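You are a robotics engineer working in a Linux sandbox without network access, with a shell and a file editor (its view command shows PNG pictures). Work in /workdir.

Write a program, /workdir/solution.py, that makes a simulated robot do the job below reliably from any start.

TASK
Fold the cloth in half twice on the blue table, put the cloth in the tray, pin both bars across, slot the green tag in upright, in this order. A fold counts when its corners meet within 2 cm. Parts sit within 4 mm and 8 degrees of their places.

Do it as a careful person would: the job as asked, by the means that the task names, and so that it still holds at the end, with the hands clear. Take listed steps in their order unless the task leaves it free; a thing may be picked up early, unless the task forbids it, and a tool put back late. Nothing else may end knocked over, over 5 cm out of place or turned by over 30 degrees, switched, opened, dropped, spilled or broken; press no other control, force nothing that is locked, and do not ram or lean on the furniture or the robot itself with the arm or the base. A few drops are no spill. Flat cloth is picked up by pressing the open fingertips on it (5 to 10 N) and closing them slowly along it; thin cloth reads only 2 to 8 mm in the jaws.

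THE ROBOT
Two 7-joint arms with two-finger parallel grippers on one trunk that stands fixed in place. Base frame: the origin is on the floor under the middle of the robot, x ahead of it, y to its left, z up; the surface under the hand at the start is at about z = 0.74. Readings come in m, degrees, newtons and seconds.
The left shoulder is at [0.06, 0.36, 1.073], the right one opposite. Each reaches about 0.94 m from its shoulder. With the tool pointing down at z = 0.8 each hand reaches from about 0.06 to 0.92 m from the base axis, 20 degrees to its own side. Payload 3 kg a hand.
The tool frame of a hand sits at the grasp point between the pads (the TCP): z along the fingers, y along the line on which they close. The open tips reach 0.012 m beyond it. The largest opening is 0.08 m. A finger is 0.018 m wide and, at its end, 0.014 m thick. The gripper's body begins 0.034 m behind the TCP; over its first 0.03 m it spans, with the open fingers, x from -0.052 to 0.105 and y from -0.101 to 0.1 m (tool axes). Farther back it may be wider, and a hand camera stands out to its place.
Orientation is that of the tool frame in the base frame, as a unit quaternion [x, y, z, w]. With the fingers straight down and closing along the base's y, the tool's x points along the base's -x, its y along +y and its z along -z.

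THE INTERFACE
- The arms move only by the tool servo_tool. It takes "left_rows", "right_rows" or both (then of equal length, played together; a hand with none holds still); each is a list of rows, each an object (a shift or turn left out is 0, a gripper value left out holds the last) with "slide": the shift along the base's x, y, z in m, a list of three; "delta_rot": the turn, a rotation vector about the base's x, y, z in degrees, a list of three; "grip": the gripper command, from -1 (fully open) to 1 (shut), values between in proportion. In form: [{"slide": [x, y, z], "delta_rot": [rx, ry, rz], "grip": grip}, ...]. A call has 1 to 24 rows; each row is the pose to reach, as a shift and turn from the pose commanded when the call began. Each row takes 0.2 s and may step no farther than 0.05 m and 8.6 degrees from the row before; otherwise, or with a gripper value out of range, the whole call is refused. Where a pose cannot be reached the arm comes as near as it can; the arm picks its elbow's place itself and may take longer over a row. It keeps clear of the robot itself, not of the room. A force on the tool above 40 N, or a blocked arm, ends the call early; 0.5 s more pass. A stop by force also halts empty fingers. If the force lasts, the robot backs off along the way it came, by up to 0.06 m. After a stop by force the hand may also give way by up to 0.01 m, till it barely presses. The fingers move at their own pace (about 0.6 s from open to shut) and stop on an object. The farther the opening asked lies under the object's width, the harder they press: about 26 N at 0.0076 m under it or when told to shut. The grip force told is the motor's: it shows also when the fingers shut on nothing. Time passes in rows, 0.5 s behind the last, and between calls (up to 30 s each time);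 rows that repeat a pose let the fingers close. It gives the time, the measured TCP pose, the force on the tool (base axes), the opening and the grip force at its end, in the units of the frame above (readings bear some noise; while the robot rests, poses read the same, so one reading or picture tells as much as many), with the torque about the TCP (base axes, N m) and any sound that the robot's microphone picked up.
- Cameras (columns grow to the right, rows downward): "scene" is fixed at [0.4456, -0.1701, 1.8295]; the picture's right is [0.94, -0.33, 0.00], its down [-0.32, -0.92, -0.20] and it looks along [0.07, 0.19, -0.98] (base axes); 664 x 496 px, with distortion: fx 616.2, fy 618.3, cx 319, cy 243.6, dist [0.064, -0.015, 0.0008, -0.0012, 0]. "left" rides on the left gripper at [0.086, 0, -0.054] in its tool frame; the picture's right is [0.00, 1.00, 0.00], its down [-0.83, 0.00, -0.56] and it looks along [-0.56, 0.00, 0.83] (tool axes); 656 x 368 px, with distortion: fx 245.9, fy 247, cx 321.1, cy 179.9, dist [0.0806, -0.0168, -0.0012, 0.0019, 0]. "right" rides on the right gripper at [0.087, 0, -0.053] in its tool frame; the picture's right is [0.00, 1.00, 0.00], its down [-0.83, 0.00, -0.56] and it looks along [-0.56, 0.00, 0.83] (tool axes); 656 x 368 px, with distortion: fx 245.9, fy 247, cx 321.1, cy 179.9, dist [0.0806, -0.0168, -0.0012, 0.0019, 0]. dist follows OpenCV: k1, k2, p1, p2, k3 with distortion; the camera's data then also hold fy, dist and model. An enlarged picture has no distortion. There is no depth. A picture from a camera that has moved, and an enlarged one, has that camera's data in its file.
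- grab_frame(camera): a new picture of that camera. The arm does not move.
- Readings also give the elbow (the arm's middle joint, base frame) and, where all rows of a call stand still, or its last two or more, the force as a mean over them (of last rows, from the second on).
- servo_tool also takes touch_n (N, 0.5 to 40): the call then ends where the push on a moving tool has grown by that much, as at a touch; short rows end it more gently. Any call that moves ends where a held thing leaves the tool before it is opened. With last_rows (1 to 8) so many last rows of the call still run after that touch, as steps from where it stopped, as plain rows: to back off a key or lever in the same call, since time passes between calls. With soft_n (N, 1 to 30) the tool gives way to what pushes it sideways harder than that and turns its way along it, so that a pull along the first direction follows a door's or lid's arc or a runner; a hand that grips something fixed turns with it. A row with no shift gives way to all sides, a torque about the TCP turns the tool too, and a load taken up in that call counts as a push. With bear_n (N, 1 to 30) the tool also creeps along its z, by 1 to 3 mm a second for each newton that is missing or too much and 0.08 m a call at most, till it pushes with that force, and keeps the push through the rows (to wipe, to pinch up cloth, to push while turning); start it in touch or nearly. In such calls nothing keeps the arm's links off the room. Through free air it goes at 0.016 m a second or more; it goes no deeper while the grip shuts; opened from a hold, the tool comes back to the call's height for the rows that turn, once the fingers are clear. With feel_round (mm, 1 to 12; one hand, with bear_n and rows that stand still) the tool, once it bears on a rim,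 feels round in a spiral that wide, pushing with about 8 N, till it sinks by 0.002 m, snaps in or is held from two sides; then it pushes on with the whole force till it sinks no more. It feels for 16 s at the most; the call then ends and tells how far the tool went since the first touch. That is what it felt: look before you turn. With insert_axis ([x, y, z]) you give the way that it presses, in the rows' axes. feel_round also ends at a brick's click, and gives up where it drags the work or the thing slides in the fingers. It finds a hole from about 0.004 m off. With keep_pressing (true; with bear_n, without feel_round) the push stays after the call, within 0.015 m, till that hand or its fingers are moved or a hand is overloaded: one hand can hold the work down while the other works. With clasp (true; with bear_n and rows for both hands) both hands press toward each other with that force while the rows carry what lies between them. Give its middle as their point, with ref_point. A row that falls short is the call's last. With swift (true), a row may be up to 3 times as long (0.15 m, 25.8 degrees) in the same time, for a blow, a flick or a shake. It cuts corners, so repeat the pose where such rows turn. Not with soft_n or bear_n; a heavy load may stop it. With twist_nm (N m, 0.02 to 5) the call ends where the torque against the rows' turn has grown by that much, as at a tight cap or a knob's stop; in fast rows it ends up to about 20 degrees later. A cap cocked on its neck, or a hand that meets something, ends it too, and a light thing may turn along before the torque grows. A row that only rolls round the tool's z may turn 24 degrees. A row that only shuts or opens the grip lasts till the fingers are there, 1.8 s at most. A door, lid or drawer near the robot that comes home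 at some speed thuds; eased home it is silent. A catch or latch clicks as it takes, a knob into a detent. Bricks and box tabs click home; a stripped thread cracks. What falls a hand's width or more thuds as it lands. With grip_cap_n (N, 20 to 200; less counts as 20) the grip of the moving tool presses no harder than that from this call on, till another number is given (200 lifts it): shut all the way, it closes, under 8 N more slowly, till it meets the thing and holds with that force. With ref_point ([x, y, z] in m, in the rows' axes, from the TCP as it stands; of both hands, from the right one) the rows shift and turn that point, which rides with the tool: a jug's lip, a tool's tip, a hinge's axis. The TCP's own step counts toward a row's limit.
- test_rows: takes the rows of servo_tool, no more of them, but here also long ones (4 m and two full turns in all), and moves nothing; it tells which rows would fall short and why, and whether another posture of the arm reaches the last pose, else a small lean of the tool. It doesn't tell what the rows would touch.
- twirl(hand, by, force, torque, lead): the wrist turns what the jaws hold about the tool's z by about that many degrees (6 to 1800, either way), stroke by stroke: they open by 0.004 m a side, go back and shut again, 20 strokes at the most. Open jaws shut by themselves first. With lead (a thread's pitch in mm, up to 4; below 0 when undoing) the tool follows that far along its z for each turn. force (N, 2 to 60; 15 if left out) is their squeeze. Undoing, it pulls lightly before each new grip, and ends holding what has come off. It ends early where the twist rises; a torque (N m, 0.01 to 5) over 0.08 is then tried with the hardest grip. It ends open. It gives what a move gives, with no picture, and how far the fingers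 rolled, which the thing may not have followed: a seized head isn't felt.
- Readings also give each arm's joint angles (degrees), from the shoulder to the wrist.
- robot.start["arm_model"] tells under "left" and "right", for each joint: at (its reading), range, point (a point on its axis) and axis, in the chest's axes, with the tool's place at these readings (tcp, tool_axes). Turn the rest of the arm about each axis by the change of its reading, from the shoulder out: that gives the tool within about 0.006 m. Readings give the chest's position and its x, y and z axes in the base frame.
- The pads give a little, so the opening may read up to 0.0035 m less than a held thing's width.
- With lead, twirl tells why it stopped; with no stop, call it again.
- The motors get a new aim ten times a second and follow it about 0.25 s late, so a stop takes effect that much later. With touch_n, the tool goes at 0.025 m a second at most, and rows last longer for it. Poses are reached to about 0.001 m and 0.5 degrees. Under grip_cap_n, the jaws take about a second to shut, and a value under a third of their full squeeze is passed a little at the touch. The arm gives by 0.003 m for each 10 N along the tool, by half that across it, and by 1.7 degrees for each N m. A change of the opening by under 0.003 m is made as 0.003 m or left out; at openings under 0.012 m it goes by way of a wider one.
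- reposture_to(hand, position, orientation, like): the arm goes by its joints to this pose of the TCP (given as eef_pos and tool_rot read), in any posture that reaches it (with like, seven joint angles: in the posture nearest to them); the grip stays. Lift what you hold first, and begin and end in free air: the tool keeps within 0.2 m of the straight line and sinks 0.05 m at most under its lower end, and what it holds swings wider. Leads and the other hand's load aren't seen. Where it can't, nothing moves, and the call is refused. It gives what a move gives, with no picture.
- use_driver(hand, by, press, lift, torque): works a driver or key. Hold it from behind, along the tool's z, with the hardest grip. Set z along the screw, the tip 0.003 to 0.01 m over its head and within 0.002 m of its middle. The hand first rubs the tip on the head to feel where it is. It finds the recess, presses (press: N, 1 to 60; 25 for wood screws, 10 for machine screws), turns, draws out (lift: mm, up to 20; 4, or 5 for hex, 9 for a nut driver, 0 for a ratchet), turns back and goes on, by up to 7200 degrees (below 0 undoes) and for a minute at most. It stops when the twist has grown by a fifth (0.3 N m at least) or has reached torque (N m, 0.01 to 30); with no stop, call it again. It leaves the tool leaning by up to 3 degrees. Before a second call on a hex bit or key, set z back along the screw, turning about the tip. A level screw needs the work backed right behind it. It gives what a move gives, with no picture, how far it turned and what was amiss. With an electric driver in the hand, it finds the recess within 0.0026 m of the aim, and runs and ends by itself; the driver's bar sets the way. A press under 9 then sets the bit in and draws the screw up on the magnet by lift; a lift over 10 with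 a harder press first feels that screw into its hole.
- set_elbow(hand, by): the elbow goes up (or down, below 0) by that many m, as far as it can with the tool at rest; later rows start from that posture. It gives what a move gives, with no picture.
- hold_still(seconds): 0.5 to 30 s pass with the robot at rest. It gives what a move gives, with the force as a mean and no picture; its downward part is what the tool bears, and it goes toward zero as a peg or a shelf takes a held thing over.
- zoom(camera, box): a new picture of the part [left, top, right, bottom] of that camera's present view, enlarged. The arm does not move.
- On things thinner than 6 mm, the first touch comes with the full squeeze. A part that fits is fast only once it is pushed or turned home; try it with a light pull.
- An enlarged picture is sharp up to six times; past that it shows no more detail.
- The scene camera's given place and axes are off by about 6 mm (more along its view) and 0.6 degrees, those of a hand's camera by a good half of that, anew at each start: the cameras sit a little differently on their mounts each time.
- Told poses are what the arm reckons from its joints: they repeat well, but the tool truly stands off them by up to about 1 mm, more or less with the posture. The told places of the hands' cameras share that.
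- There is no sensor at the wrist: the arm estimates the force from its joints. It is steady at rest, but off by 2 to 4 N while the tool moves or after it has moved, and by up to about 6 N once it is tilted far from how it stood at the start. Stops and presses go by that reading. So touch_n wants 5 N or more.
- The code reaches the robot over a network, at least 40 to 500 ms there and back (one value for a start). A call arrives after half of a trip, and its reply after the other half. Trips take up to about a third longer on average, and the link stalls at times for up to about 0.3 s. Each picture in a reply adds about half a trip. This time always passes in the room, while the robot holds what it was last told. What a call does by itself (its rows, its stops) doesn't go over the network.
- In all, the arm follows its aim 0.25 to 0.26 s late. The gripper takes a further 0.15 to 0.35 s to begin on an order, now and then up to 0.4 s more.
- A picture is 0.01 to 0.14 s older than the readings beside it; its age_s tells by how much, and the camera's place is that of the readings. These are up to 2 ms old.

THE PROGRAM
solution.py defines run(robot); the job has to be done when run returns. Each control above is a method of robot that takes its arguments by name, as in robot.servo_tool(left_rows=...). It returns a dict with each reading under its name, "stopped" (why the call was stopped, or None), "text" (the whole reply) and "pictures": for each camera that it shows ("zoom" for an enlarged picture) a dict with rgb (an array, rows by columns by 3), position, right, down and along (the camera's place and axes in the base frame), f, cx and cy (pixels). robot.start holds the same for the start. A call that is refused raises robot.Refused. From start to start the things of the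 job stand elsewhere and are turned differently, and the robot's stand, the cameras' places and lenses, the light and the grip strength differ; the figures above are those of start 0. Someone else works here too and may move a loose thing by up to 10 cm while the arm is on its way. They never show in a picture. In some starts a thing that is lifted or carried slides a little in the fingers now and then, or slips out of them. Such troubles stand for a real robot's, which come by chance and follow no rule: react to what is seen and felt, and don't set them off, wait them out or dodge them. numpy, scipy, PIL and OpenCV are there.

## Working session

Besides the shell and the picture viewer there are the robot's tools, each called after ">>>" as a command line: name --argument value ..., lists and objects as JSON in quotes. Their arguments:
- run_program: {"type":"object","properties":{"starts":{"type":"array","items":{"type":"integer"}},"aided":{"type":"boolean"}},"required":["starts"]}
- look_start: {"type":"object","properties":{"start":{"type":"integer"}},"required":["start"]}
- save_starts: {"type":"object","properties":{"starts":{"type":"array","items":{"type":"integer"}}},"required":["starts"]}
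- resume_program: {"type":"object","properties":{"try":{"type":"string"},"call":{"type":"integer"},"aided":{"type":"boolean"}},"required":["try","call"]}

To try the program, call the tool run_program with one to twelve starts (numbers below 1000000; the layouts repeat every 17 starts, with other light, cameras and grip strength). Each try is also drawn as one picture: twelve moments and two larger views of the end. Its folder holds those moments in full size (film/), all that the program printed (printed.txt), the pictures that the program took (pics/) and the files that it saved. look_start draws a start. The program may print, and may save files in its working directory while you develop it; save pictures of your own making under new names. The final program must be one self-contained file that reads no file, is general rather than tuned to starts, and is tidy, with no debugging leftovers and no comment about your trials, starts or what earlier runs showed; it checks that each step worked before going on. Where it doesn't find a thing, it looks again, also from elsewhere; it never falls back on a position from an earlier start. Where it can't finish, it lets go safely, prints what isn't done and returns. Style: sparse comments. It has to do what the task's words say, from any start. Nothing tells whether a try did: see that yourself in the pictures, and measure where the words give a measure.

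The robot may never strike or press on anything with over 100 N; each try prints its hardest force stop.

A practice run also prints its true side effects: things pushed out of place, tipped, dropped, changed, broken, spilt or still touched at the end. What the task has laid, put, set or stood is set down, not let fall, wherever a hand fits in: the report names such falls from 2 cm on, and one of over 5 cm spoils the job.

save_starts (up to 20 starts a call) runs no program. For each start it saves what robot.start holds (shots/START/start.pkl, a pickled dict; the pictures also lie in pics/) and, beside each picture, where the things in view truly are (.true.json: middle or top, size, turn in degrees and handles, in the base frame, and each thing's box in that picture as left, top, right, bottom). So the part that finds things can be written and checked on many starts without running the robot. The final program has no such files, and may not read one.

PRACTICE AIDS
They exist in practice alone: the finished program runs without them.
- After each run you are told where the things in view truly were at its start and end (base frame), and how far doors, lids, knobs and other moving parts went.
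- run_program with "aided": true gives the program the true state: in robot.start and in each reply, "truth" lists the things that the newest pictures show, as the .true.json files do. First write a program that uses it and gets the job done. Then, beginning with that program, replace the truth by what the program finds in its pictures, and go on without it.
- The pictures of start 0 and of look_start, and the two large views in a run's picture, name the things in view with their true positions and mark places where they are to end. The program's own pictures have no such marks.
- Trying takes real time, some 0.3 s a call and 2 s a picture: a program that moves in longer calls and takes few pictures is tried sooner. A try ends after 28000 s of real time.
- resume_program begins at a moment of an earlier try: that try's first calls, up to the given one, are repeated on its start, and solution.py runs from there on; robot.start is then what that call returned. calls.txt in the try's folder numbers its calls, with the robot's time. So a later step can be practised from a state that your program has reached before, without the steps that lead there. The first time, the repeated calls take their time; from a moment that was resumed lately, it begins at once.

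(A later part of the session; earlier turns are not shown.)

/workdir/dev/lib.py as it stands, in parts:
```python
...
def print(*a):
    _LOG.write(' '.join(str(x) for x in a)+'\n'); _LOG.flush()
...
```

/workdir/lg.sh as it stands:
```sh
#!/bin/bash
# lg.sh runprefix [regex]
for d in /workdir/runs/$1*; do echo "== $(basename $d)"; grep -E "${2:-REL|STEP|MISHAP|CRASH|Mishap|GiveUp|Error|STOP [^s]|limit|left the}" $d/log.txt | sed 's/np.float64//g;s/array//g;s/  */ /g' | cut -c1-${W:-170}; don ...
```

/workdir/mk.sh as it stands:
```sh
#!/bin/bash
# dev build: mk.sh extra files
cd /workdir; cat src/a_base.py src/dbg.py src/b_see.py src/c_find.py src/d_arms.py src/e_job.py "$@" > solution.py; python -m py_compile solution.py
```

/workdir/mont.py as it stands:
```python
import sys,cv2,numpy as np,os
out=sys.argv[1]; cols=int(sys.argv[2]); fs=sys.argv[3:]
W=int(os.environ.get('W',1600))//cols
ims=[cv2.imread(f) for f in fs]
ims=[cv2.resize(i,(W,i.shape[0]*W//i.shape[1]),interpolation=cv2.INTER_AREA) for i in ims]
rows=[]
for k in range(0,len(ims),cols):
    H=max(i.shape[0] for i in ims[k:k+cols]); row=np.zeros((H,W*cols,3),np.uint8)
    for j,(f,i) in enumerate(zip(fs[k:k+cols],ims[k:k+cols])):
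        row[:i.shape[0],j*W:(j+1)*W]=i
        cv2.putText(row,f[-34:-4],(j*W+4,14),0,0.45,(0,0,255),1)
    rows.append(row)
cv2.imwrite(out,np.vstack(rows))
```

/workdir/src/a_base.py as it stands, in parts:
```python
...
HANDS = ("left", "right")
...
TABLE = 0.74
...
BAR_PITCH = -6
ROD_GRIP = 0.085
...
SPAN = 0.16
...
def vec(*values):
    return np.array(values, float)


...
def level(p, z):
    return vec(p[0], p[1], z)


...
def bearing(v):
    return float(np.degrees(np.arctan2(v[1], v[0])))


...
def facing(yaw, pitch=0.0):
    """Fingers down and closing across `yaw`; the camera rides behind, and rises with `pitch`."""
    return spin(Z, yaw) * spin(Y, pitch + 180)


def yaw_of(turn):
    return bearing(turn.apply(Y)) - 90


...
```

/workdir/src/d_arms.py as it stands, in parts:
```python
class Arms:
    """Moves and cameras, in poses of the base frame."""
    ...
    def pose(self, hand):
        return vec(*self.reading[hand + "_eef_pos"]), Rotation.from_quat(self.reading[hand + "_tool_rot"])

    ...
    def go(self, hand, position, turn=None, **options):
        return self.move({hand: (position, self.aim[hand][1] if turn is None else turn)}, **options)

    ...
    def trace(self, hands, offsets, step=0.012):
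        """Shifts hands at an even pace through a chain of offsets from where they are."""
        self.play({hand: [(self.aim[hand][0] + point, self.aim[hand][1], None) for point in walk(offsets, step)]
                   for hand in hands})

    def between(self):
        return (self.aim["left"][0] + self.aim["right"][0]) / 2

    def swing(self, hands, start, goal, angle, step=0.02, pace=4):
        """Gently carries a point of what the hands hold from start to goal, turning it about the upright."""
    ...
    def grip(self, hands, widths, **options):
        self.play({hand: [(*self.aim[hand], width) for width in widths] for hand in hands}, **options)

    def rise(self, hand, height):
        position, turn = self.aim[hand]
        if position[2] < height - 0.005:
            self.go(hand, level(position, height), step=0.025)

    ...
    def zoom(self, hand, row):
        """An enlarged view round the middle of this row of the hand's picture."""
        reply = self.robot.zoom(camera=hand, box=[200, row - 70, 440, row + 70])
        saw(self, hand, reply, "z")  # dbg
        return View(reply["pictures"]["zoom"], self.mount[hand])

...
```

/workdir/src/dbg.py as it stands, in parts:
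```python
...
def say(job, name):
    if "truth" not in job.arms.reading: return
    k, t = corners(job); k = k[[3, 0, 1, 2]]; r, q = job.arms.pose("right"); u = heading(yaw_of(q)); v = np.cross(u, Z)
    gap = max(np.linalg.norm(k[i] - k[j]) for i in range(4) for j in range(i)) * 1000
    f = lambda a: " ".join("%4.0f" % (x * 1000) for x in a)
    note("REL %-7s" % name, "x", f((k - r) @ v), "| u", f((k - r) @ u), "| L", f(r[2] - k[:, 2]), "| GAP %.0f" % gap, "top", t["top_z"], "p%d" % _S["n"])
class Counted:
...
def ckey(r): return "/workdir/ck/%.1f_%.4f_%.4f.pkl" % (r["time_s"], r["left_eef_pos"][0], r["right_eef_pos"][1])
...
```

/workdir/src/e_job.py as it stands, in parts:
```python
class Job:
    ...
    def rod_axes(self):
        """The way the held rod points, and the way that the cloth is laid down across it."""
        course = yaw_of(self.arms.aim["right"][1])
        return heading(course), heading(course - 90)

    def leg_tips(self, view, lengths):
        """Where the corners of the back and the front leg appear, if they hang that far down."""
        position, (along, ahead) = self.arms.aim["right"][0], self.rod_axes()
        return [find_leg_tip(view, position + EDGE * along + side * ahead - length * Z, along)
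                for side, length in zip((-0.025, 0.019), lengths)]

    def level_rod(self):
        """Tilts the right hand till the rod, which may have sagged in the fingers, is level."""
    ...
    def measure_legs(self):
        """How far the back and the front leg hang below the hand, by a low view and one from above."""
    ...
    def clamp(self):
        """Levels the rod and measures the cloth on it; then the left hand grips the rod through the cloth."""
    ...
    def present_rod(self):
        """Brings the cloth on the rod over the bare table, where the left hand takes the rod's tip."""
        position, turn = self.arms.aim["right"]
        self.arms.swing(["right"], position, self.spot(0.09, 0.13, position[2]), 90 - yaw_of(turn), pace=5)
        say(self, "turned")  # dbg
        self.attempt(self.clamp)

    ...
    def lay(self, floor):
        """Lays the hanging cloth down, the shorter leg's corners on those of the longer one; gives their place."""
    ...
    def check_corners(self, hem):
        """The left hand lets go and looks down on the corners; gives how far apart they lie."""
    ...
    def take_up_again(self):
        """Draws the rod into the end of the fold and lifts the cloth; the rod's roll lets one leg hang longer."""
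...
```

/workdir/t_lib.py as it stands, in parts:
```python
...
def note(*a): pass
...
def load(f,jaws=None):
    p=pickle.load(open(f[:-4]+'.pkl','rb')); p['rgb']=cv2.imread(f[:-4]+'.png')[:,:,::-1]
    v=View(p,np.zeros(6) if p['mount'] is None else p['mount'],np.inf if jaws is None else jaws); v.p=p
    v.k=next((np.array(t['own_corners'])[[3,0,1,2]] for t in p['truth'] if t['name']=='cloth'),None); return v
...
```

```bash
cd /workdir && W=150 ./lg.sh "090_start43" "REL|CRASH" | grep -v "REL sag\|draped"; W=200 ./lg.sh 090_start19 "mv" | sed -n 22,50p
```

```text
== 090_start43
 127.7 REL strip miss [141.4 14.6] yaw 0.1
 168.5 REL strip miss [ 5.5 -0.8] yaw -0.2
 200.6 REL turned x -30 -26 17 16 | u 199 196 188 199 | L 136 151 179 183 | GAP 66 top 0.976 p18
 209.0 REL A x -30 -26 17 16 | u 199 196 188 198 | L 136 151 179 183 | GAP 66 top 0.976 p20
 212.7 REL B x -30 -26 17 16 | u 199 195 188 198 | L 136 151 179 183 | GAP 66 top 0.976 p21
 212.7 REL legs [150.9 181.9]
 217.8 REL C x -42 -25 12 19 | u 207 199 188 202 | L 129 152 178 181 | GAP 80 top 0.978 p22
 217.8 REL back [201. -36.3]
 224.6 REL drag x -38 -27 -26 -23 | u 208 199 188 202 | L 129 151 162 162 | GAP 40 top 0.917 p22
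 226.4 REL hover x -41 -25 -5 -2 | u 206 199 188 202 | L 129 152 162 163 | GAP 52 top 0.917 p23
 226.4 REL miss 33.0 -6.2
 229.1 REL hover x -45 -25 4 12 | u 205 200 192 208 | L 129 152 163 163 | GAP 66 top 0.917 p24
 229.1 REL miss 46.3 -2.2
 232.9 REL laid x -85 -91 -102 -96 | u 201 201 190 206 | L 67 69 69 72 | GAP 20 top 0.826 p24
 245.7 REL free x -93 -100 -112 -105 | u 202 204 192 208 | L 12 20 20 23 | GAP 23 top 0.783 p25
 245.7 REL corners [[0.0, 0.0], [-2.0, -14.0], [9.0, 2.0], [15.0, -9.0]]
 245.7 REL estimate 19.6
 245.7 REL corners [[0.0, 0.0], [-2.0, -14.0], [9.0, 2.0], [15.0, -9.0]]
 254.1 REL pushed x -128 -135 -146 -140 | u 204 207 197 213 | L 18 20 20 23 | GAP 19 top 0.781 p25
 267.0 REL turned x -27 -28 16 17 | u 197 196 186 195 | L 122 136 194 197 | GAP 87 top 0.976 p26
 274.0 REL A x -27 -29 16 16 | u 197 196 186 195 | L 123 136 194 198 | GAP 86 top 0.975 p28
 277.8 REL B x -27 -29 16 16 | u 197 196 186 195 | L 123 136 194 198 | GAP 86 top 0.975 p29
 277.8 REL legs [135.2 196.1]
 282.0 REL C x -25 -26 9 10 | u 198 197 190 200 | L 123 137 193 196 | GAP 81 top 0.976 p30
 282.0 REL back [197.4 -23.5]
 289.2 REL tray now [1.82 0.19 0. ]
 292.8 REL drag x -23 -24 -34 -30 | u 198 198 189 200 | L 123 137 177 177 | GAP 56 top 0.933 p31
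 294.7 REL hover x -26 -28 -16 -13 | u 199 199 189 201 | L 122 136 176 177 | GAP 57 top 0.934 p32
 294.7 REL miss 11.1 -4.6
 297.3 REL hover x -27 -28 -8 -5 | u 198 198 192 205 | L 123 136 176 177 | GAP 59 top 0.933 p33
 297.3 REL miss 18.9 -0.6
 300.9 REL laid x -67 -73 -68 -65 | u 200 200 191 205 | L 63 65 66 68 | GAP 14 top 0.825 p33
 300.9 REL rod in tray [ -8. -139. 38.]
 307.7 REL free x -72 -79 -74 -71 | u 199 200 190 204 | L 45 47 48 50 | GAP 14 top 0.811 p34
 307.7 REL corners [[0.0, 0.0], [-2.0, -14.0], [-3.0, -5.0], [3.0, -6.0]]
 307.7 REL estimate 14.1
 307.7 REL corners [[0.0, 0.0], [-2.0, -14.0], [-3.0, -5.0], [3.0, -6.0]]
 315.4 REL free x -72 -79 -74 -71 | u 389 390 380 394 | L 45 47 48 50 | GAP 14 top 0.812 p35
 315.4 REL corners [[0.0, 0.0], [-2.0, -14.0], [-3.0, -5.0], [4.0, -6.0]]
 315.4 REL estimate 14.1
 315.4 REL corners [[0.0, 0.0], [-2.0, -14.0], [-3.0, -5.0], [4.0, -6.0]]
 372.2 REL pinned [ 0.5 -1. 0. 0. ]
 437.8 REL pinned [ 0. 0. -0.5 0.5]
 456.2 REL tag (([0.79, 0.03, 0.74]), (90.0)) True [([0.755, 0.03, 0.78], -90.0, 0)]
 487.9 REL tag (([0.76, 0.03, 0.81]), -90.90938044919918) False [([0.755, 0.03, 0.78], -90.0, 0)]
 516.7 REL tag (([0.46, 0.21, 0.81]), -90.0) False [([0.46, 0.214, 0.779], -90.0, 0)]
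 519.6 REL END x -779 -780 -770 -783 | u 102 95 100 103 | L 300 302 303 305 | GAP 13 top 0.811 p55
 69.1 mv l [579.8 -80.2 759.1] w40.4 F[0 0 1] J[ 26 52 18 89 -26 46 -33] | r [ 579.1 -378.5 758.1] w40.0 F[ 2 0 -1] J[ 21 33 -19 130 16 20 -100] 
 70.6 mv l [579.8 -80.7 859.3] w40.4 F[0 1 0] J[ 23 42 21 92 -22 54 -36] | r [ 578.8 -379. 858.1] w40.0 F[ 2 0 -2] J[ 27 18 -27 134 6 31 -94] 
 72.9 mv l [580. -80.2 917.6] w40.4 F[ 0 0 -1] J[ 22 37 23 91 -20 60 -37] 
 77.0 mv l [ 419.7 504.9 1048.2] w80.0 F[0 1 0] J[-19 -27 -3 149 -1 58 -21] 
 77.8 mv r [ 579.2 -378.4 877.3] w40.0 F[-1 0 0] J[ 27 15 -28 134 4 33 -93] 
 81.0 mv r [ 719.1 -246.4 955.3] w80.0 F[ 0 -1 -1] J[ 38 36 -36 91 23 66 -4] 
 84.7 mv r [ 742.4 -334.5 822.2] w33.1 F[ 0 0 -1] J[ 12 43 -12 94 20 46 -104] 
 86.1 mv r [ 742.6 -334.6 777.3] w33.1 F[1 0 1] J[ 12 48 -12 92 22 42 -105] 
 87.9 mv r [ 742.5 -333.4 752.7] w33.0 F[0 0 2] J[ 11 51 -11 91 23 40 -106] 
 89.1 mv r [ 742.7 -333.3 752.7] w21.5 F[2 1 3] J[ 11 51 -11 91 23 40 -106] 
 90.9 mv r [ 742. -333.9 791.9] w21.5 F[ 1 1 -2] J[ 12 46 -12 93 21 43 -104] 
 93.9 mv r [ 559.4 -250.8 852.1] w21.5 F[ 2 -1 -2] J[ 55 20 -39 138 28 23 -7] 
 96.2 mv r [ 357. -230. 792.2] w21.5 F[ 0 1 -2] J[ 48 11 -9 166 54 -2 -15] 
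 97.0 mv r [ 356.9 -230.3 782.2] w21.5 F[0 0 0] J[ 36 14 3 164 61 -5 -22] 
 99.0 mv r [ 356.5 -229.7 752.8] w21.5 F[-1 2 -1] J[ 11 24 26 161 59 -15 -24] 
 100.2 mv r [ 356.5 -229.8 752.8] w40.5 F[-1 2 0] J[ 11 24 26 161 59 -15 -24] 
 102.4 mv r [ 355.8 -229.7 857.9] w40.5 F[ 1 -1 0] J[ -30 18 67 147 134 -28 -104] 
 103.8 mv r [ 436.2 -229.7 888.4] w40.5 F[ 0 0 -3] J[ 0 17 24 127 164 -33 -144] STOP out of reach
 105.2 mv r [ 436.2 -230.2 888.3] w52.5 F[ 1 0 -1] J[ 0 16 24 128 164 -32 -144] 
 106.0 mv l [ 419.8 504.5 1047.6] w80.0 F[ 0 1 -2] J[-19 -27 -2 149 -1 58 -21] 
 107.2 mv r [ 436.5 -230.5 889.2] w80.0 F[ 2 0 -1] J[ 0 16 24 128 164 -33 -144] STOP out of reach
 108.3 mv r [ 436.5 -230.5 889.2] w80.0 F[ 2 0 -1] J[ 0 16 24 128 164 -33 -144] 
 109.0 mv l [ 419.8 504.5 1047.6] w80.0 F[ 0 1 -2] J[-19 -26 -2 149 -1 58 -21] 
 109.8 mv r [ 435.6 -231.1 890.3] w80.0 F[ 1 0 -2] J[ 0 16 24 128 164 -33 -144] STOP out of reach
 110.8 mv r [ 435.6 -231. 890.2] w80.0 F[ 1 0 -2] J[ 0 16 24 128 164 -33 -144] 
 111.7 mv l [ 419.8 504.5 1047.6] w80.0 F[ 0 1 -2] J[-19 -26 -2 149 -1 58 -21] 
 112.4 mv r [ 434.9 -230.3 890.2] w80.0 F[ 0 0 -3] J[ 0 16 25 128 164 -33 -144] STOP out of reach
 113.4 mv r [ 434.9 -230.4 890.1] w80.0 F[ 0 0 -3] J[ 0 16 25 128 164 -33 -144] 
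```

```bash
cd /workdir && cat t_gap.py t_lib.py && python3 t_gap.py 090
```

```text
exec(open('t_lib.py').read())
import re
ims=[]
for d in sorted(sum([glob.glob('runs/%s*'%a) for a in sys.argv[1:]],[])):
  hem=None
  for l in open(d+'/log.txt'):
    m=re.search(r'HEM (.*)',l)
    if m: hem=np.array(eval(m[1]))
    m=re.search(r'REL (TABLE|free) .* p(\d+)',l)
    if not m: continue
    f='%s/%03d_lz.png'%(d,int(m[2]))
    if not os.path.exists(f): continue
    v=load(f); r,q=v.p['poses']['right']; along=heading(yaw_of(q)); ahead=np.cross(along,Z); k=v.k
    h=hem if hem is not None else level(k[3]+((k[2]-k[3])@ahead/2)*ahead,k[3][2])
    g=corner_gap(v,h,along); plan,white,labels,c=DBG
    im=plan.rgb.copy(); im[labels>0]*=(0.3,0.3,1.5); im[white&~cv2.erode(white.astype(np.uint8),np.ones((3,3))).astype(bool)]=(255,255,0); im=np.ascontiguousarray(np.clip(im,0,255).astype(np.uint8))
    for p in k: a,b=plan.index(p); cv2.circle(im,(int(b),int(a)),3,(0,255,0),-1)
    for p in c: a,b=plan.index(vec(*p,0)); cv2.circle(im,(int(b),int(a)),5,(255,0,0),1)
    t=np.linalg.norm(k[:,None]-k,axis=2).max()
    ims.append(im[::-1]); print(f[5:],'est %.0f true %.0f'%(g*1000,t*1000), 'top err',((c[-1]-k[0][:2])*1000).round(),'hem err',(np.array([(h-(k[2]+k[3])/2)@ahead,(h-k[3])@along])*1000).round())
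tile(ims,5)
import os,pickle,sys,glob
src="".join(open('/workdir/src/'+f).read() for f in ('a_base.py','b_see.py','c_find.py'))
def note(*a): pass
exec(src)
np.set_printoptions(precision=1,suppress=True,linewidth=200)
def load(f,jaws=None):
    p=pickle.load(open(f[:-4]+'.pkl','rb')); p['rgb']=cv2.imread(f[:-4]+'.png')[:,:,::-1]
    v=View(p,np.zeros(6) if p['mount'] is None else p['mount'],np.inf if jaws is None else jaws); v.p=p
    v.k=next((np.array(t['own_corners'])[[3,0,1,2]] for t in p['truth'] if t['name']=='cloth'),None); return v
def tile(ims,cols,out='/workdir/view/a.png'):
    ims=[np.clip(i if i.ndim==3 else np.dstack([i]*3),0,255).astype(np.uint8) for i in ims]
    while len(ims)%cols: ims.append(ims[0]*0)
    cv2.imwrite(out,np.vstack([np.hstack(ims[r:r+cols]) for r in range(0,len(ims),cols)])[:,:,::-1])
090_start22/028_lz.png est 21 true 28 top err [ 1. -0.] hem err [-2. -1.]
090_start22/035_lz.png est 20 true 12 top err [1. 1.] hem err [ 6. -2.]
090_start43/025_lz.png est 20 true 23 top err [ 1. -5.] hem err [ 1. -3.]
090_start43/034_lz.png est 14 true 14 top err [ 2. -1.] hem err [-1. -0.]
090_start43/035_lz.png est 14 true 14 top err [ 2. -1.] hem err [-1. -0.]
090_start44/027_lz.png est 24 true 16 top err [ 1. -3.] hem err [ -2. -10.]
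090_start44/034_lz.png est 22 true 27 top err [ 2. -2.] hem err [ 2. -5.]
090_start44/041_lz.png est 19 true 12 top err [ 1. -2.] hem err [ 2. -7.]
090_start44/050_lz.png est inf true 61 top err [-7. -3.] hem err [-58. -46.]
090_start44/057_lz.png est 43 true 73 top err [ 1. -1.] hem err [-60. -33.]
```

View /workdir/view/a.png

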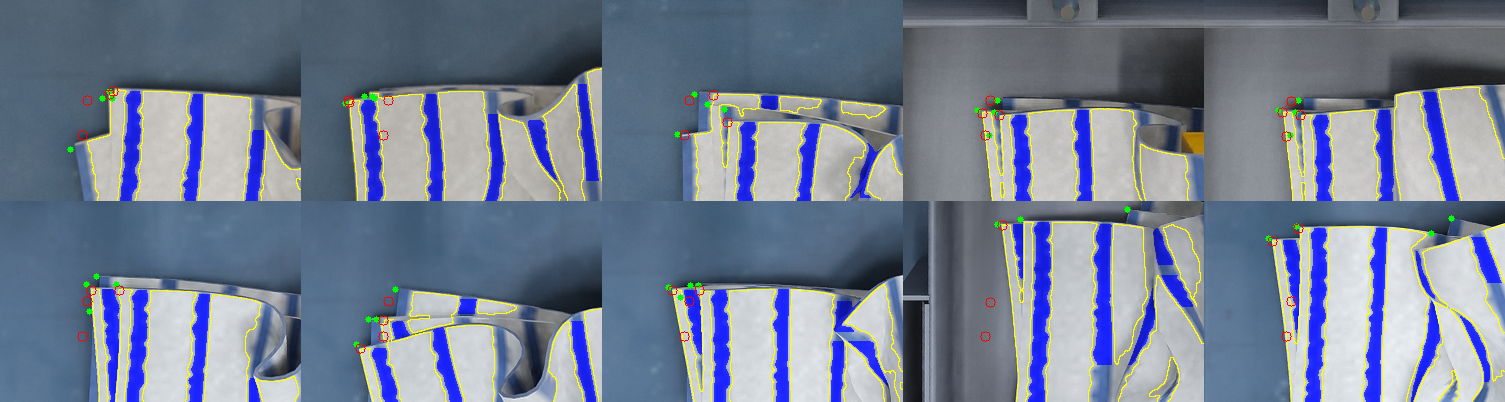

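```bash
cd /workdir && W=1500 python3 mont.py view/b.png 3 runs/090_start22/042_lz.png runs/090_start22/034_lz.png runs/090_start22/027_lz.png runs/090_start44/048_lz.png runs/090_start44/049_lz.png runs/090_start44/055_lz.png runs/090_start44/039_lz.png runs/090_start44/040_lz.png runs/090_start43/033_lz.png
```

```text
(no output)
```

View /workdir/view/b.png

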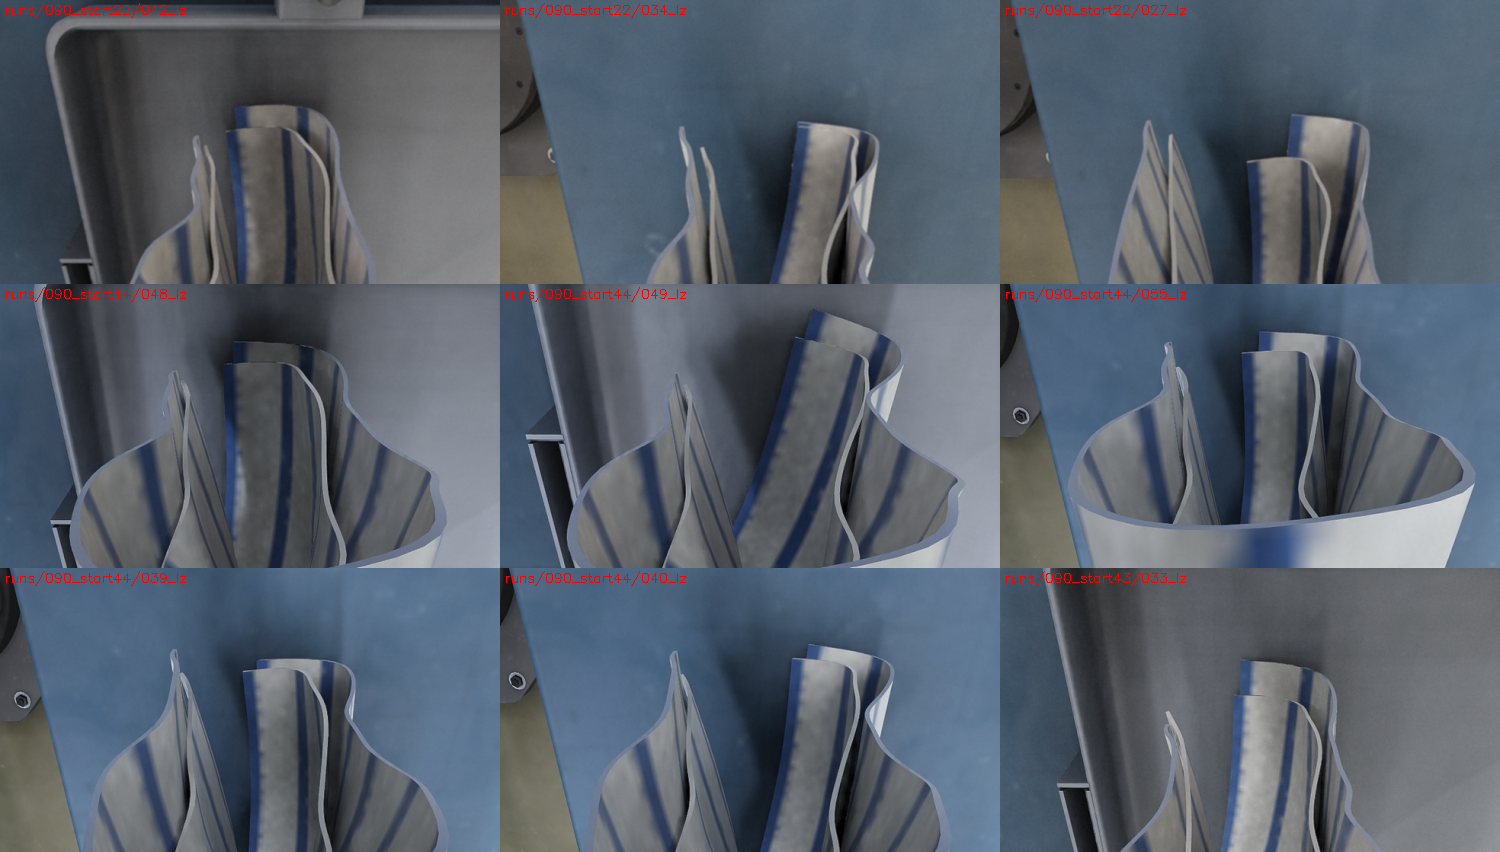

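```bash
cd /workdir && ls runs | sed 's/_start.*//' | uniq -c | tail -18 | tr '\n' ' '; cat > t_lays.py <<'E'
import glob,re,sys,numpy as np
np.set_printoptions(precision=0,suppress=True,linewidth=220)
def P(l):
    m=re.search(r'x (.*?) \| u (.*?) \| L (.*?) \| GAP (\d+)',l); return np.array([[float(v) for v in m[i].split()] for i in (1,2,3)]), int(m[4])
f=lambda a:" ".join("%3.0f"%v for v in a)
for d in sorted(sum([glob.glob('runs/%s*'%a) for a in sys.argv[1:]],[])):
    try: L=open(d+'/log.txt').read().split('\n')
    except: continue
    cur={};n=0
    for l in L:
        m=re.search(r'REL (\w+)',l)
        if not m: continue
        k=m[1]
        if k=='C' and '|' in l: cur={'C':P(l)[0],'h':[],'m':[]}; n+=1
        elif not cur: continue
        elif k=='back': cur['b']=[float(v) for v in re.findall(r'-?[\d.]+',l.split('back')[1])]
        elif k=='hover': cur['h'].append(P(l)[0])
        elif k=='miss': cur['m'].append([float(v) for v in l.split('miss')[1].split()])
        elif k=='laid': cur['laid']=P(l)
        elif k in('free','TABLE') and 'laid' in cur and cur['h']:
            fr=P(l); h0,h=cur['h'][0],cur['h'][-1]; la=cur['laid'][0]; ref=lambda a:a-a[3]
            print(d[5:].replace('start','s').ljust(8),n,'T' if fr[0][2][3]>40 else '.','h0u',f(h0[1]),'n',len(cur['h']),'tip %.0f'%cur.get('b',[0])[0],'| hu',f(h[1]),'hx',f([h[0][0]-h[0][1],h[0][2]-h[0][3]]),'| du',f(la[1]-h[1]),'x',f(ref(la[0])[:3]),'G%2d'%cur['laid'][1],'| du',f(fr[0][1]-la[1]),'dx',f((ref(fr[0][0])-ref(la[0]))[:3]),'G%2d'%fr[1]); cur={}
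E
python3 t_lays.py 07[6-9] 08 09
```

```text
      2 073       2 074       1 075       1 076       1 077       2 078       2 079       2 080       2 081       2 082       2 083       2 084       1 085       1 086       2 087       2 088       2 089       4 090 079_s2   1 . h0u 199 194 190 199 n 1 tip 0 | hu 199 194 190 199 hx  -2 -15 | du  -6   1  -3   0 x  -5  -5 -16 G20 | du   7   9   9   8 dx   1   0   1 G19
079_s8   1 . h0u 205 198 186 198 n 2 tip 0 | hu 205 198 194 209 hx  -2 -11 | du   1   5  -1   0 x  14   1 -11 G28 | du   2   3   3   3 dx   0  -1   0 G28
079_s8   2 T h0u 210 199 204 211 n 1 tip 0 | hu 210 199 204 211 hx  -5  -9 | du  -9   1   0   0 x   0   7  -8 G15 | du   0  -1  -1   0 dx   0   0   0 G16
080_s1   1 . h0u 191 194 183 198 n 1 tip 193 | hu 191 194 183 198 hx  -1  -3 | du   0   2   1   0 x   5  -1  -2 G14 | du   8   8   6   7 dx   2   1  -1 G15
083_s3   1 . h0u 204 200 188 200 n 1 tip 197 | hu 204 200 188 200 hx  -7  -1 | du  -1   2  -1   0 x   6   3  -2 G18 | du   0  -1  -2  -1 dx   6  -2   0 G23
083_s3   2 T h0u 207 201 188 196 n 2 tip 203 | hu 208 202 194 204 hx   1  -2 | du  -9  -1  -1  -1 x  -1   1  -5 G11 | du   0   0   0   0 dx   0   0   0 G11
083_s6   1 . h0u 204 197 189 203 n 2 tip 196 | hu 204 198 184 198 hx  -4  -5 | du   0   2  -1   0 x   9  -2  -5 G25 | du   1   1   0   0 dx   0  -1  -1 G26
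083_s6   2 T h0u 211 207 194 206 n 1 tip 209 | hu 211 207 194 206 hx  -7   1 | du   3   4   1   0 x  16  18   2 G24 | du   0  -1  -1  -1 dx   0  -1   0 G24
084_s4   1 . h0u 202 202 193 185 n 3 tip 203 | hu 202 201 199 193 hx  -4   5 | du   0   0  -1  -1 x  14  -3   3 G18 | du   1   4   2   2 dx   1   0   0 G18
084_s4   2 T h0u 207 205 196 175 n 2 tip 206 | hu 206 206 203 186 hx  -1   8 | du   4   8  -1   0 x   8  -5   6 G28 | du   1   0  -1   0 dx  -3  -5   0 G30
086_s3   1 T h0u 210 217 190 201 n 2 tip 212 | hu 210 218 200 213 hx  -6 -32 | du   7   5  -2  -1 x  15  15  -5 G32 | du   0   1   0   1 dx   1   0  -1 G33
086_s3   2 T h0u 206 204 179 188 n 2 tip 203 | hu 206 204 191 204 hx  -6  -4 | du   6   6  -2  -1 x   0 -15  -8 G24 | du   0   1   0   0 dx   0   0   0 G24
088_s7   1 . h0u 207 202 187 201 n 2 tip 203 | hu 207 201 196 209 hx  -8  -7 | du   1   5   0   1 x  -2  -8  -5 G15 | du   2   2   0   1 dx   1   0   0 G16
088_s7   2 T h0u 204 197 193 205 n 1 tip 202 | hu 204 197 193 205 hx  -6   0 | du   1   6   0   0 x   1   4   1 G12 | du   1   0   0   0 dx  -1  -1  -1 G13
088_s7   3 . h0u 205 195 199 212 n 1 tip 206 | hu 205 195 199 212 hx -10  -4 | du   3   8   1   1 x   8  16  -3 G19 | du  -4   4   1   1 dx -16   2   0 G26
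088_s7   4 T h0u 217 204 202 214 n 2 tip 215 | hu 216 204 208 221 hx -10  -1 | du  -7   5   1   0 x  -3  13  -2 G18 | du   0   0   0   0 dx   0   0   0 G18
090_s22  1 . h0u 209 198 183 194 n 2 tip 203 | hu 208 198 185 202 hx  -4 -16 | du  -4   2  -5  -1 x   0  -3 -17 G29 | du   1   2   2   1 dx  -1  -1   0 G28
090_s22  2 . h0u 206 194 194 192 n 2 tip 202 | hu 207 195 198 199 hx  -4   0 | du  -7   2   0   1 x  -6  -3   1 G 8 | du  -5   2   0  -1 dx  -5   0   0 G12
090_s43  1 . h0u 206 199 188 202 n 2 tip 201 | hu 205 200 192 208 hx -20  -8 | du  -4   1  -2  -2 x  11   5  -6 G20 | du   1   3   2   2 dx   1   0  -1 G23
090_s43  2 T h0u 199 199 189 201 n 2 tip 197 | hu 198 198 192 205 hx   1  -3 | du   2   2  -1   0 x  -2  -8  -3 G14 | du  -1   0  -1  -1 dx   1   0   0 G14
090_s44  1 . h0u 207 200 190 201 n 2 tip 202 | hu 208 200 195 208 hx  -2  -3 | du  -1   6   1   2 x   9  -2  -2 G16 | du   6   7   6   6 dx  -1  -2  -1 G16
090_s44  2 . h0u 208 199 193 199 n 2 tip 203 | hu 209 201 199 209 hx   1 -10 | du  -8  -4   1   2 x  -3  -8 -11 G17 | du -11   3   0   1 dx -13   0   0 G27
090_s44  3 . h0u 211 200 196 200 n 2 tip 206 | hu 210 199 201 206 hx   1  -6 | du  -1   3   0   0 x   3 -11  -5 G16 | du  -3   3   0   0 dx   0   2   1 G12
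090_s44  4 T h0u 209 203 205 212 n 2 tip 203 | hu 208 201 213 221 hx   0  -5 | du  -1   5  -1   0 x -50 -59  -7 G61 | du   1   0   0   0 dx   0   0   0 G61
090_s44  5 . h0u 216 205 207 213 n 2 tip 212 | hu 215 205 212 219 hx  -1  -7 | du   1   5   2   2 x -56 -68  -8 G69 | du   1   2   0  -1 dx  -6  -5   0 G73
```

```bash
cd /workdir && awk '$1>=222 && $1<=246' runs/090_start44/log.txt | sed 's/  */ /g' | cut -c1-190 | grep -v "pic\|corners"; awk '$1>=281 && $1<=294' runs/090_start44/log.txt | sed 's/  */ /g' | cut -c1-190 | grep -v "pic\|corners"; for d in runs/08[0-8]* runs/090*; do y=$(grep "strip miss" $d/log.txt | tail -1 | sed 's/.*miss//'); t=$(grep -m1 "REL turned" $d/log.txt | sed 's/.*| u//;s/| GAP.*//'); [ -n "$y" ] && echo $d $y $t; done
```

```text
 222.8 mv l [500.2 -9.3 894. ] w25.9 F[0 1 0] J[ 24 18 16 125 -1 34 -51] | r [ 500.5 -170.2 898.6] w21.7 F[ 0 -1 -1] J[ 23 5 -1 143 11 30 -77] 
 222.8 REL drag x -34 -29 -32 -32 | u 208 202 190 201 | L 133 152 156 158 | GAP 29 top 0.909 p24
 224.5 mv l [481.9 -9.6 894.2] w25.9 F[2 1 0] J[ 24 16 16 128 0 33 -50] | r [ 481.8 -169.9 898.4] w21.7 F[-1 -1 0] J[ 24 2 0 146 11 29 -76] 
 224.5 hem [470.6 29.4 741. ] [469.8 29.4 741. ]
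 224.5 REL hover x -37 -35 -12 -12 | u 207 200 190 201 | L 132 151 155 157 | GAP 38 top 0.909 p25
 224.5 REL miss 24.9 -9.4
 227.0 mv l [481.8 -28.1 893.9] w25.9 F[2 1 1] J[ 25 18 17 125 -1 34 -48] | r [ 481.7 -189. 898.4] w21.7 F[ 0 0 -2] J[ 22 1 -1 147 12 29 -78] 
 227.0 hem [488.6 17. 741. ] [483.8 17. 741. ]
 227.0 REL hover x -34 -32 3 6 | u 208 200 195 208 | L 132 151 155 157 | GAP 47 top 0.909 p26
 227.0 REL miss 40.9 -3.0
 230.3 mv l [579.7 -27.9 808.7] w25.5 F[1 2 0] J[ 24 38 13 107 -6 32 -52] | r [ 580.2 -188.3 812.9] w21.7 F[-2 0 0] J[ 18 25 0 128 14 25 -84] 
 230.3 REL laid x -91 -102 -102 -100 | u 207 206 196 210 | L 67 69 70 72 | GAP 16 top 0.824 p26
 232.0 mv l [590.5 -28.3 763.8] w25.5 F[-2 2 12] J[ 24 45 11 103 -7 30 -52] | r [ 590.3 -189.1 764.2] w21.7 F[-1 -2 0] J[ 18 33 0 124 16 21 -87] 
 234.5 mv l [590.6 -28.2 765. ] w49.7 F[0 1 1] J[ 24 45 12 103 -6 30 -52] 
 235.9 mv l [589.2 -27.7 856.8] w49.7 F[ 0 1 -1] J[ 22 34 14 106 -5 38 -52] 
 236.9 mv l [589.4 -28.8 877.4] w49.7 F[0 0 1] J[ 22 32 14 106 -4 40 -52] 
 238.3 mv l [497.6 16.6 865.6] w49.7 F[1 0 0] J[ 24 20 14 126 -8 35 -46] 
 238.3 HEM [0.48319999999999996, 0.016999999999999984, 0.741]
 238.3 REL free x -96 -108 -107 -104 | u 213 213 202 216 | L 18 20 21 23 | GAP 16 top 0.78 p27
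 238.3 REL estimate 23.7
 239.8 mv l [497.8 16.1 917.6] w49.7 F[0 0 0] J[ 23 14 15 125 -6 41 -48] 
 243.1 mv l [ 419.1 504.2 1047.7] w79.4 F[0 0 0] J[-12 -27 -9 149 -5 58 -18] 
 245.7 mv r [ 646.3 -189. 764.6] w21.7 F[ 0 -1 0] J[ 13 50 0 87 13 68 -83] 
 245.7 REL pushed x -104 -116 -116 -113 | u 214 215 204 218 | L 19 21 22 24 | GAP 17 top 0.785 p27
 281.2 mv l [568.9 -34.8 808.5] w25.2 F[0 1 1] J[ 34 37 4 108 5 32 -57] | r [ 569.2 -195.7 813. ] w21.3 F[0 1 0] J[ 16 24 2 131 13 24 -84] 
 281.2 REL laid x -79 -84 -87 -76 | u 201 197 200 211 | L 68 68 70 72 | GAP 17 top 0.823 p33
 282.9 mv l [579.6 -36.4 764.9] w25.5 F[-3 2 11] J[ 34 44 2 104 6 29 -59] | r [ 579.2 -196.2 764.2] w21.3 F[ 0 -2 1] J[ 15 32 3 127 14 20 -86] 
 290.0 mv l [579. -36. 766.3] w50.4 F[0 0 1] J[ 34 43 2 104 6 29 -59] 
 291.4 mv l [578.2 -35.1 857.7] w50.4 F[0 0 0] J[ 34 32 3 107 5 37 -57] 
 292.3 mv l [578.7 -35. 877.3] w50.4 F[ 0 0 -1] J[ 34 30 3 107 5 40 -57] 
 293.8 mv l [505.3 10.2 866.1] w50.4 F[ 0 -1 0] J[ 37 21 1 124 -1 35 -51] 
 293.8 HEM [0.491, 0.010999999999999944, 0.741]
 293.8 REL free x -101 -93 -96 -85 | u 190 200 200 212 | L 20 20 21 23 | GAP 27 top 0.784 p34
 293.8 REL estimate 21.9
runs/083_start3 [3.4 0.3] yaw 0.2 199 195 189 201 | L 136 151 178 182
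runs/083_start6 [ 8.9 -0.2] yaw -1.4 198 194 189 200 | L 136 152 180 185
runs/084_start4 [2.7 3.5] yaw 0.1 202 201 191 181 | L 133 154 177 189
runs/084_start7 [ 5. -1.9] yaw -1.6 197 190 159 183 | L 169 180 196 211
runs/088_start4 [ 3. -0.4] yaw 0.2 198 195 188 199 | L 136 151 179 182
runs/088_start7 [ 3.3 -0.4] yaw 0.0 197 194 184 197 | L 143 158 186 190
runs/090_start22 [ 7.9 -0.4] yaw -2.0 199 196 190 202 | L 137 151 179 182
runs/090_start43 [ 5.5 -0.8] yaw -0.2 199 196 188 199 | L 136 151 179 183
runs/090_start44 [ 7.9 -1. ] yaw -1.6 206 203 185 197 | L 135 151 179 183
```

```bash
cd /workdir && for s in 22 43 44; do echo $s; grep -m1 "REL turned" runs/090_start$s/log.txt | cut -c1-7; sed -n 84,104p runs/090_start$s/calls.txt | cut -c1-60 | tr '\n' ';'; echo; done; ls -t ck | head -20; ls dev; grep -l -i "clamp" dev/* src_bak*/* | head -20
```

```text
22
 196.1 
84 175.9 s servo_tool;85 177.3 s servo_tool;86 179.2 s servo_tool;87 180.6 s servo_tool;88 180.8 s grab_frame;89 185.3 s servo_tool;90 188.4 s servo_tool;91 194.0 s servo_tool;92 196.1 s servo_tool;93 197.7 s servo_tool;94 201.0 s servo_tool;95 202.6 s servo_tool;96 202.8 s grab_frame;97 204.3 s servo_tool;98 204.5 s zoom;99 206.0 s servo_tool;100 207.8 s servo_tool;101 208.0 s zoom;102 209.5 s servo_tool;103 211.9 s servo_tool;104 212.2 s zoom;
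43
 200.6 
84 198.3 s servo_tool;85 200.6 s servo_tool;86 202.2 s servo_tool;87 205.6 s servo_tool;88 207.2 s servo_tool;89 207.5 s grab_frame;90 209.0 s servo_tool;91 209.4 s zoom;92 210.9 s servo_tool;93 212.7 s servo_tool;94 213.1 s zoom;95 214.7 s servo_tool;96 217.8 s servo_tool;97 218.2 s zoom;98 219.7 s hold_still;99 221.8 s servo_tool;100 224.6 s servo_tool;101 226.4 s servo_tool;102 226.7 s zoom;103 229.1 s servo_tool;104 229.4 s zoom;
44
 200.5 
84 170.9 s grab_frame;85 172.4 s servo_tool;86 176.2 s servo_tool;87 179.5 s servo_tool;88 181.3 s servo_tool;89 182.6 s servo_tool;90 184.4 s servo_tool;91 185.5 s servo_tool;92 185.7 s grab_frame;93 190.0 s servo_tool;94 193.1 s servo_tool;95 198.5 s servo_tool;96 200.5 s servo_tool;97 202.7 s servo_tool;98 206.0 s servo_tool;99 207.4 s servo_tool;100 207.6 s grab_frame;101 209.0 s servo_tool;102 209.2 s zoom;103 210.5 s servo_tool;104 212.2 s servo_tool;
439.6_0.4200_0.2133.pkl
323.1_0.4199_-0.1143.pkl
219.7_0.4904_-0.2182.pkl
213.6_0.4385_-0.1192.pkl
218.1_0.4903_-0.1697.pkl
81.7_0.5799_-0.2765.pkl
77.2_0.5282_-0.1778.pkl
71.7_0.5800_-0.3790.pkl
72.1_0.5793_-0.2270.pkl
43.1_0.4201_-0.1358.pkl
39.3_0.4200_-0.2261.pkl
41.4_0.4198_-0.0281.pkl
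40.8_0.4197_-0.0788.pkl
212.3_0.4386_-0.1706.pkl
72.4_0.5288_-0.1780.pkl
76.9_0.5286_-0.2281.pkl
39.0_0.4201_-0.0341.pkl
41.5_0.4199_-0.0637.pkl
291.3_0.4974_-0.1492.pkl
258.9_0.4920_-0.1489.pkl
c.py
d1.py
e1.py
e10.py
e11.py
e12.py
e13.py
e14.py
e15.py
e16.py
e17.py
e18.py
e19.py
e2.py
e20.py
e21.py
e22.py
e23.py
e24.py
e25.py
e26.py
e27.py
e28.py
e29.py
e3.py
e30.py
e31.py
e32.py
e33.py
e34.py
e35.py
e36.py
e37.py
e38.py
e39.py
e4.py
e40.py
e41.py
e5.py
e6.py
e7.py
e8.py
e9.py
f.py
h.py
lay.py
lib.py
mounts.pkl
p1.py
queue.txt
r1.py
r2.py
r3.py
x0.py
x1.py
x2.py
xr.py
dev/e35.py
dev/e36.py
dev/e37.py
dev/e38.py
dev/e40.py
dev/e41.py
src_bak2/e_job.py
src_bak3/e_job.py
src_bak4/e_job.py
src_bak5/e_job.py
```

```bash
cd /workdir && cat > dev/xr.py <<'E'


CK = {200.6: "81.7_0.5799_-0.2765", 196.1: "77.2_0.5282_-0.1778", 200.5: "72.1_0.5793_-0.2270"}
def restore(robot):
    import glob
    robot = Counted(robot); job = Job(robot); t = robot.start["time_s"]
    key = min(CK, key=lambda k: abs(k - t))
    if abs(key - t) < 0.06: f = "/workdir/ck/%s.pkl" % CK[key]
    else: f = min(glob.glob(ckey(robot.start).split("_")[0] + "_*"), key=lambda f: np.abs(np.array(f[:-4].split("_")[1:], float) - np.array(ckey(robot.start)[:-4].split("_")[1:], float)).sum())
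    name, state, arms = pickle.load(open(f, "rb")); job.__dict__.update(state); job.arms.__dict__.update(arms); note("RESUMED", name, t, f)
    if abs(key - t) < 0.06:
        job.arms.aim = {h: job.arms.pose(h) for h in HANDS}; p, q = job.arms.aim["right"]; job.arms.aim["right"] = p, facing(yaw_of(q), BAR_PITCH); job.offset = ROD_GRIP
    return job
E
cat > dev/x3.py <<'E'


def noclamp(self):
    arms = self.arms
    along, ahead = self.rod_axes()
    arms.grip(["left"], [0.08, 0.08])
    arms.rise("left", arms.aim["right"][0][2] + 0.03)
    arms.go("left", arms.aim["right"][0] + (SPAN + 0.17) * along + 0.03 * Z, facing(bearing(-along), BAR_PITCH))
    self.level_rod()
    self.legs = self.measure_legs()
    tip = self.leg_tips(arms.zoom("left", 70), self.legs)[0] - arms.between()
    self.back_tip = vec(tip @ along, tip @ ahead)
    say(self, "C")
    note("REL back", np.round((self.back_tip + (SPAN / 2, 0)) * 1000, 1))
Job.clamp = noclamp
Arms.between = lambda self: level((self.aim["left"][0] + self.aim["right"][0]) / 2, self.aim["right"][0][2] - 0.002)
def fold_on_table(self):
    arms = self.arms
    arms.swing(HANDS, np.zeros(3), -0.06 * X, 0)
    hem = self.lay(TABLE)
    arms.trace(["right"], [vec(0.008, 0, -0.03), vec(0.01, 0, -0.049)])
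    return hem
Job.fold_on_table = fold_on_table
def run(robot):
    job = restore(robot); arms = job.arms
    try:
        job.clamp()
        job.check_corners(job.fold_on_table())
        job.take_up_again(); job.present_rod()
        job.check_corners(job.fold_on_table())
    except Exception:
        import traceback; note("CRASH", traceback.format_exc()[-400:].replace("\n", " | "))
E
./mk.sh dev/xr.py dev/x3.py
```

```text
(no output)
```

>>> resume_program --try "090_start43" --call 85 --aided true

```text
start 43: the program ran to its end; ended at 221 s after 14 calls; force stops 0; side effects: ks bar is still touched; picture: runs/091_start43/film.png
truly, at the start (base frame, m): cloth middle [0.566, -0.136, 0.741], its own corners [[0.44, 0.057, 0.741], [0.424, -0.303, 0.742], [0.683, -0.323, 0.741], [0.699, 0.036, 0.741]], 100% lying open; blue table top [0.699, 0.315, 0.74], turned -90.0 degrees; tray top [0.595, 0.215, 0.744], turned -90.0 degrees; keeper bar middle [0.76, -0.18, 0.748], turned -87.0 degrees; keeper bar middle [0.876, -0.097, 0.748], turned -90.0 degrees; green tag middle [0.755, 0.03, 0.78], turned -90.0 degrees; tray middle [0.589, 0.215, 0.767], turned -90.0 degrees; leaflet middle [0.893, 0.325, 0.873], turned -90.0 degrees; swatch pad middle [0.65, 0.415, 0.752], turned -180.0 degrees; red tag middle [0.815, 0.03, 0.78], turned -90.0 degrees; binding roll middle [0.51, 0.415, 0.756], turned 90.0 degrees; brown mailer right inner wall middle [0.57, 0.513, 0.741], turned to 0.0 degrees (shut 90.0, open 0.0)
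truly, at the end (base frame, m): cloth middle [0.485, -0.08, 0.829], its own corners [[0.457, -0.022, 0.754], [0.499, -0.03, 0.726], [0.498, -0.02, 0.722], [0.452, -0.019, 0.768]], 11% lying open; blue table top [0.699, 0.315, 0.74], turned -90.0 degrees; tray top [0.595, 0.215, 0.744], turned -90.0 degrees; keeper bar middle [0.483, -0.135, 0.897], turned -90.0 degrees; keeper bar middle [0.876, -0.097, 0.748], turned -90.0 degrees; green tag middle [0.755, 0.03, 0.78], turned -90.0 degrees; tray middle [0.589, 0.215, 0.767], turned -90.0 degrees; red tag middle [0.815, 0.03, 0.78], turned -90.0 degrees
truly, parts that move: brown mailer right inner wall turns from 90 (shut) to 0 (open) degrees: 0 at the start, 0 to 0 on the way, 0 at the end; brown mailer right front ear turns from 90 (shut) to 0 (open) degrees: -0 at the start, -0 to -0 on the way, -0 at the end; brown mailer right wall top turns from 90 (shut) to 0 (open) degrees: 0 at the start, 0 to 0 on the way, 0 at the end; brown mailer right outer wall turns from 90 (shut) to 0 (open) degrees: 0 at the start, 0 to 0 on the way, 0 at the end; brown mailer right back ear turns from 90 (shut) to 0 (open) degrees: 0 at the start, 0 to 0 on the way, 0 at the end; brown mailer back wall turns from 90 (shut) to 0 (open) degrees: -0 at the start, -0 to -0 on the way, -0 at the end
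```

```bash
cd /workdir; W=150 ./lg.sh 091 "REL|CRASH|MISH" | grep -v "corners"
```

```text
== 091_start43
 206.8 REL sag 0.0
 208.7 REL A x -30 -26 17 16 | u 199 196 188 198 | L 136 151 179 183 | GAP 66 top 0.976 p2
 212.3 REL B x -30 -26 17 16 | u 199 196 188 199 | L 136 151 179 183 | GAP 66 top 0.976 p3
 212.3 REL legs [150.6 181.5]
 212.3 REL C x -30 -26 17 16 | u 199 196 188 199 | L 136 151 179 183 | GAP 66 top 0.976 p4
 212.3 REL back [196.2 -26.6]
 218.5 REL drag x -31 -26 16 15 | u 199 196 188 198 | L 136 151 179 182 | GAP 65 top 0.915 p4
 220.2 CRASH , line 1433, in fold_on_table | hem = self.lay(TABLE) | File "solution.py", line 1207, in lay | hem = self.trail_front_leg(floor) | File 
```

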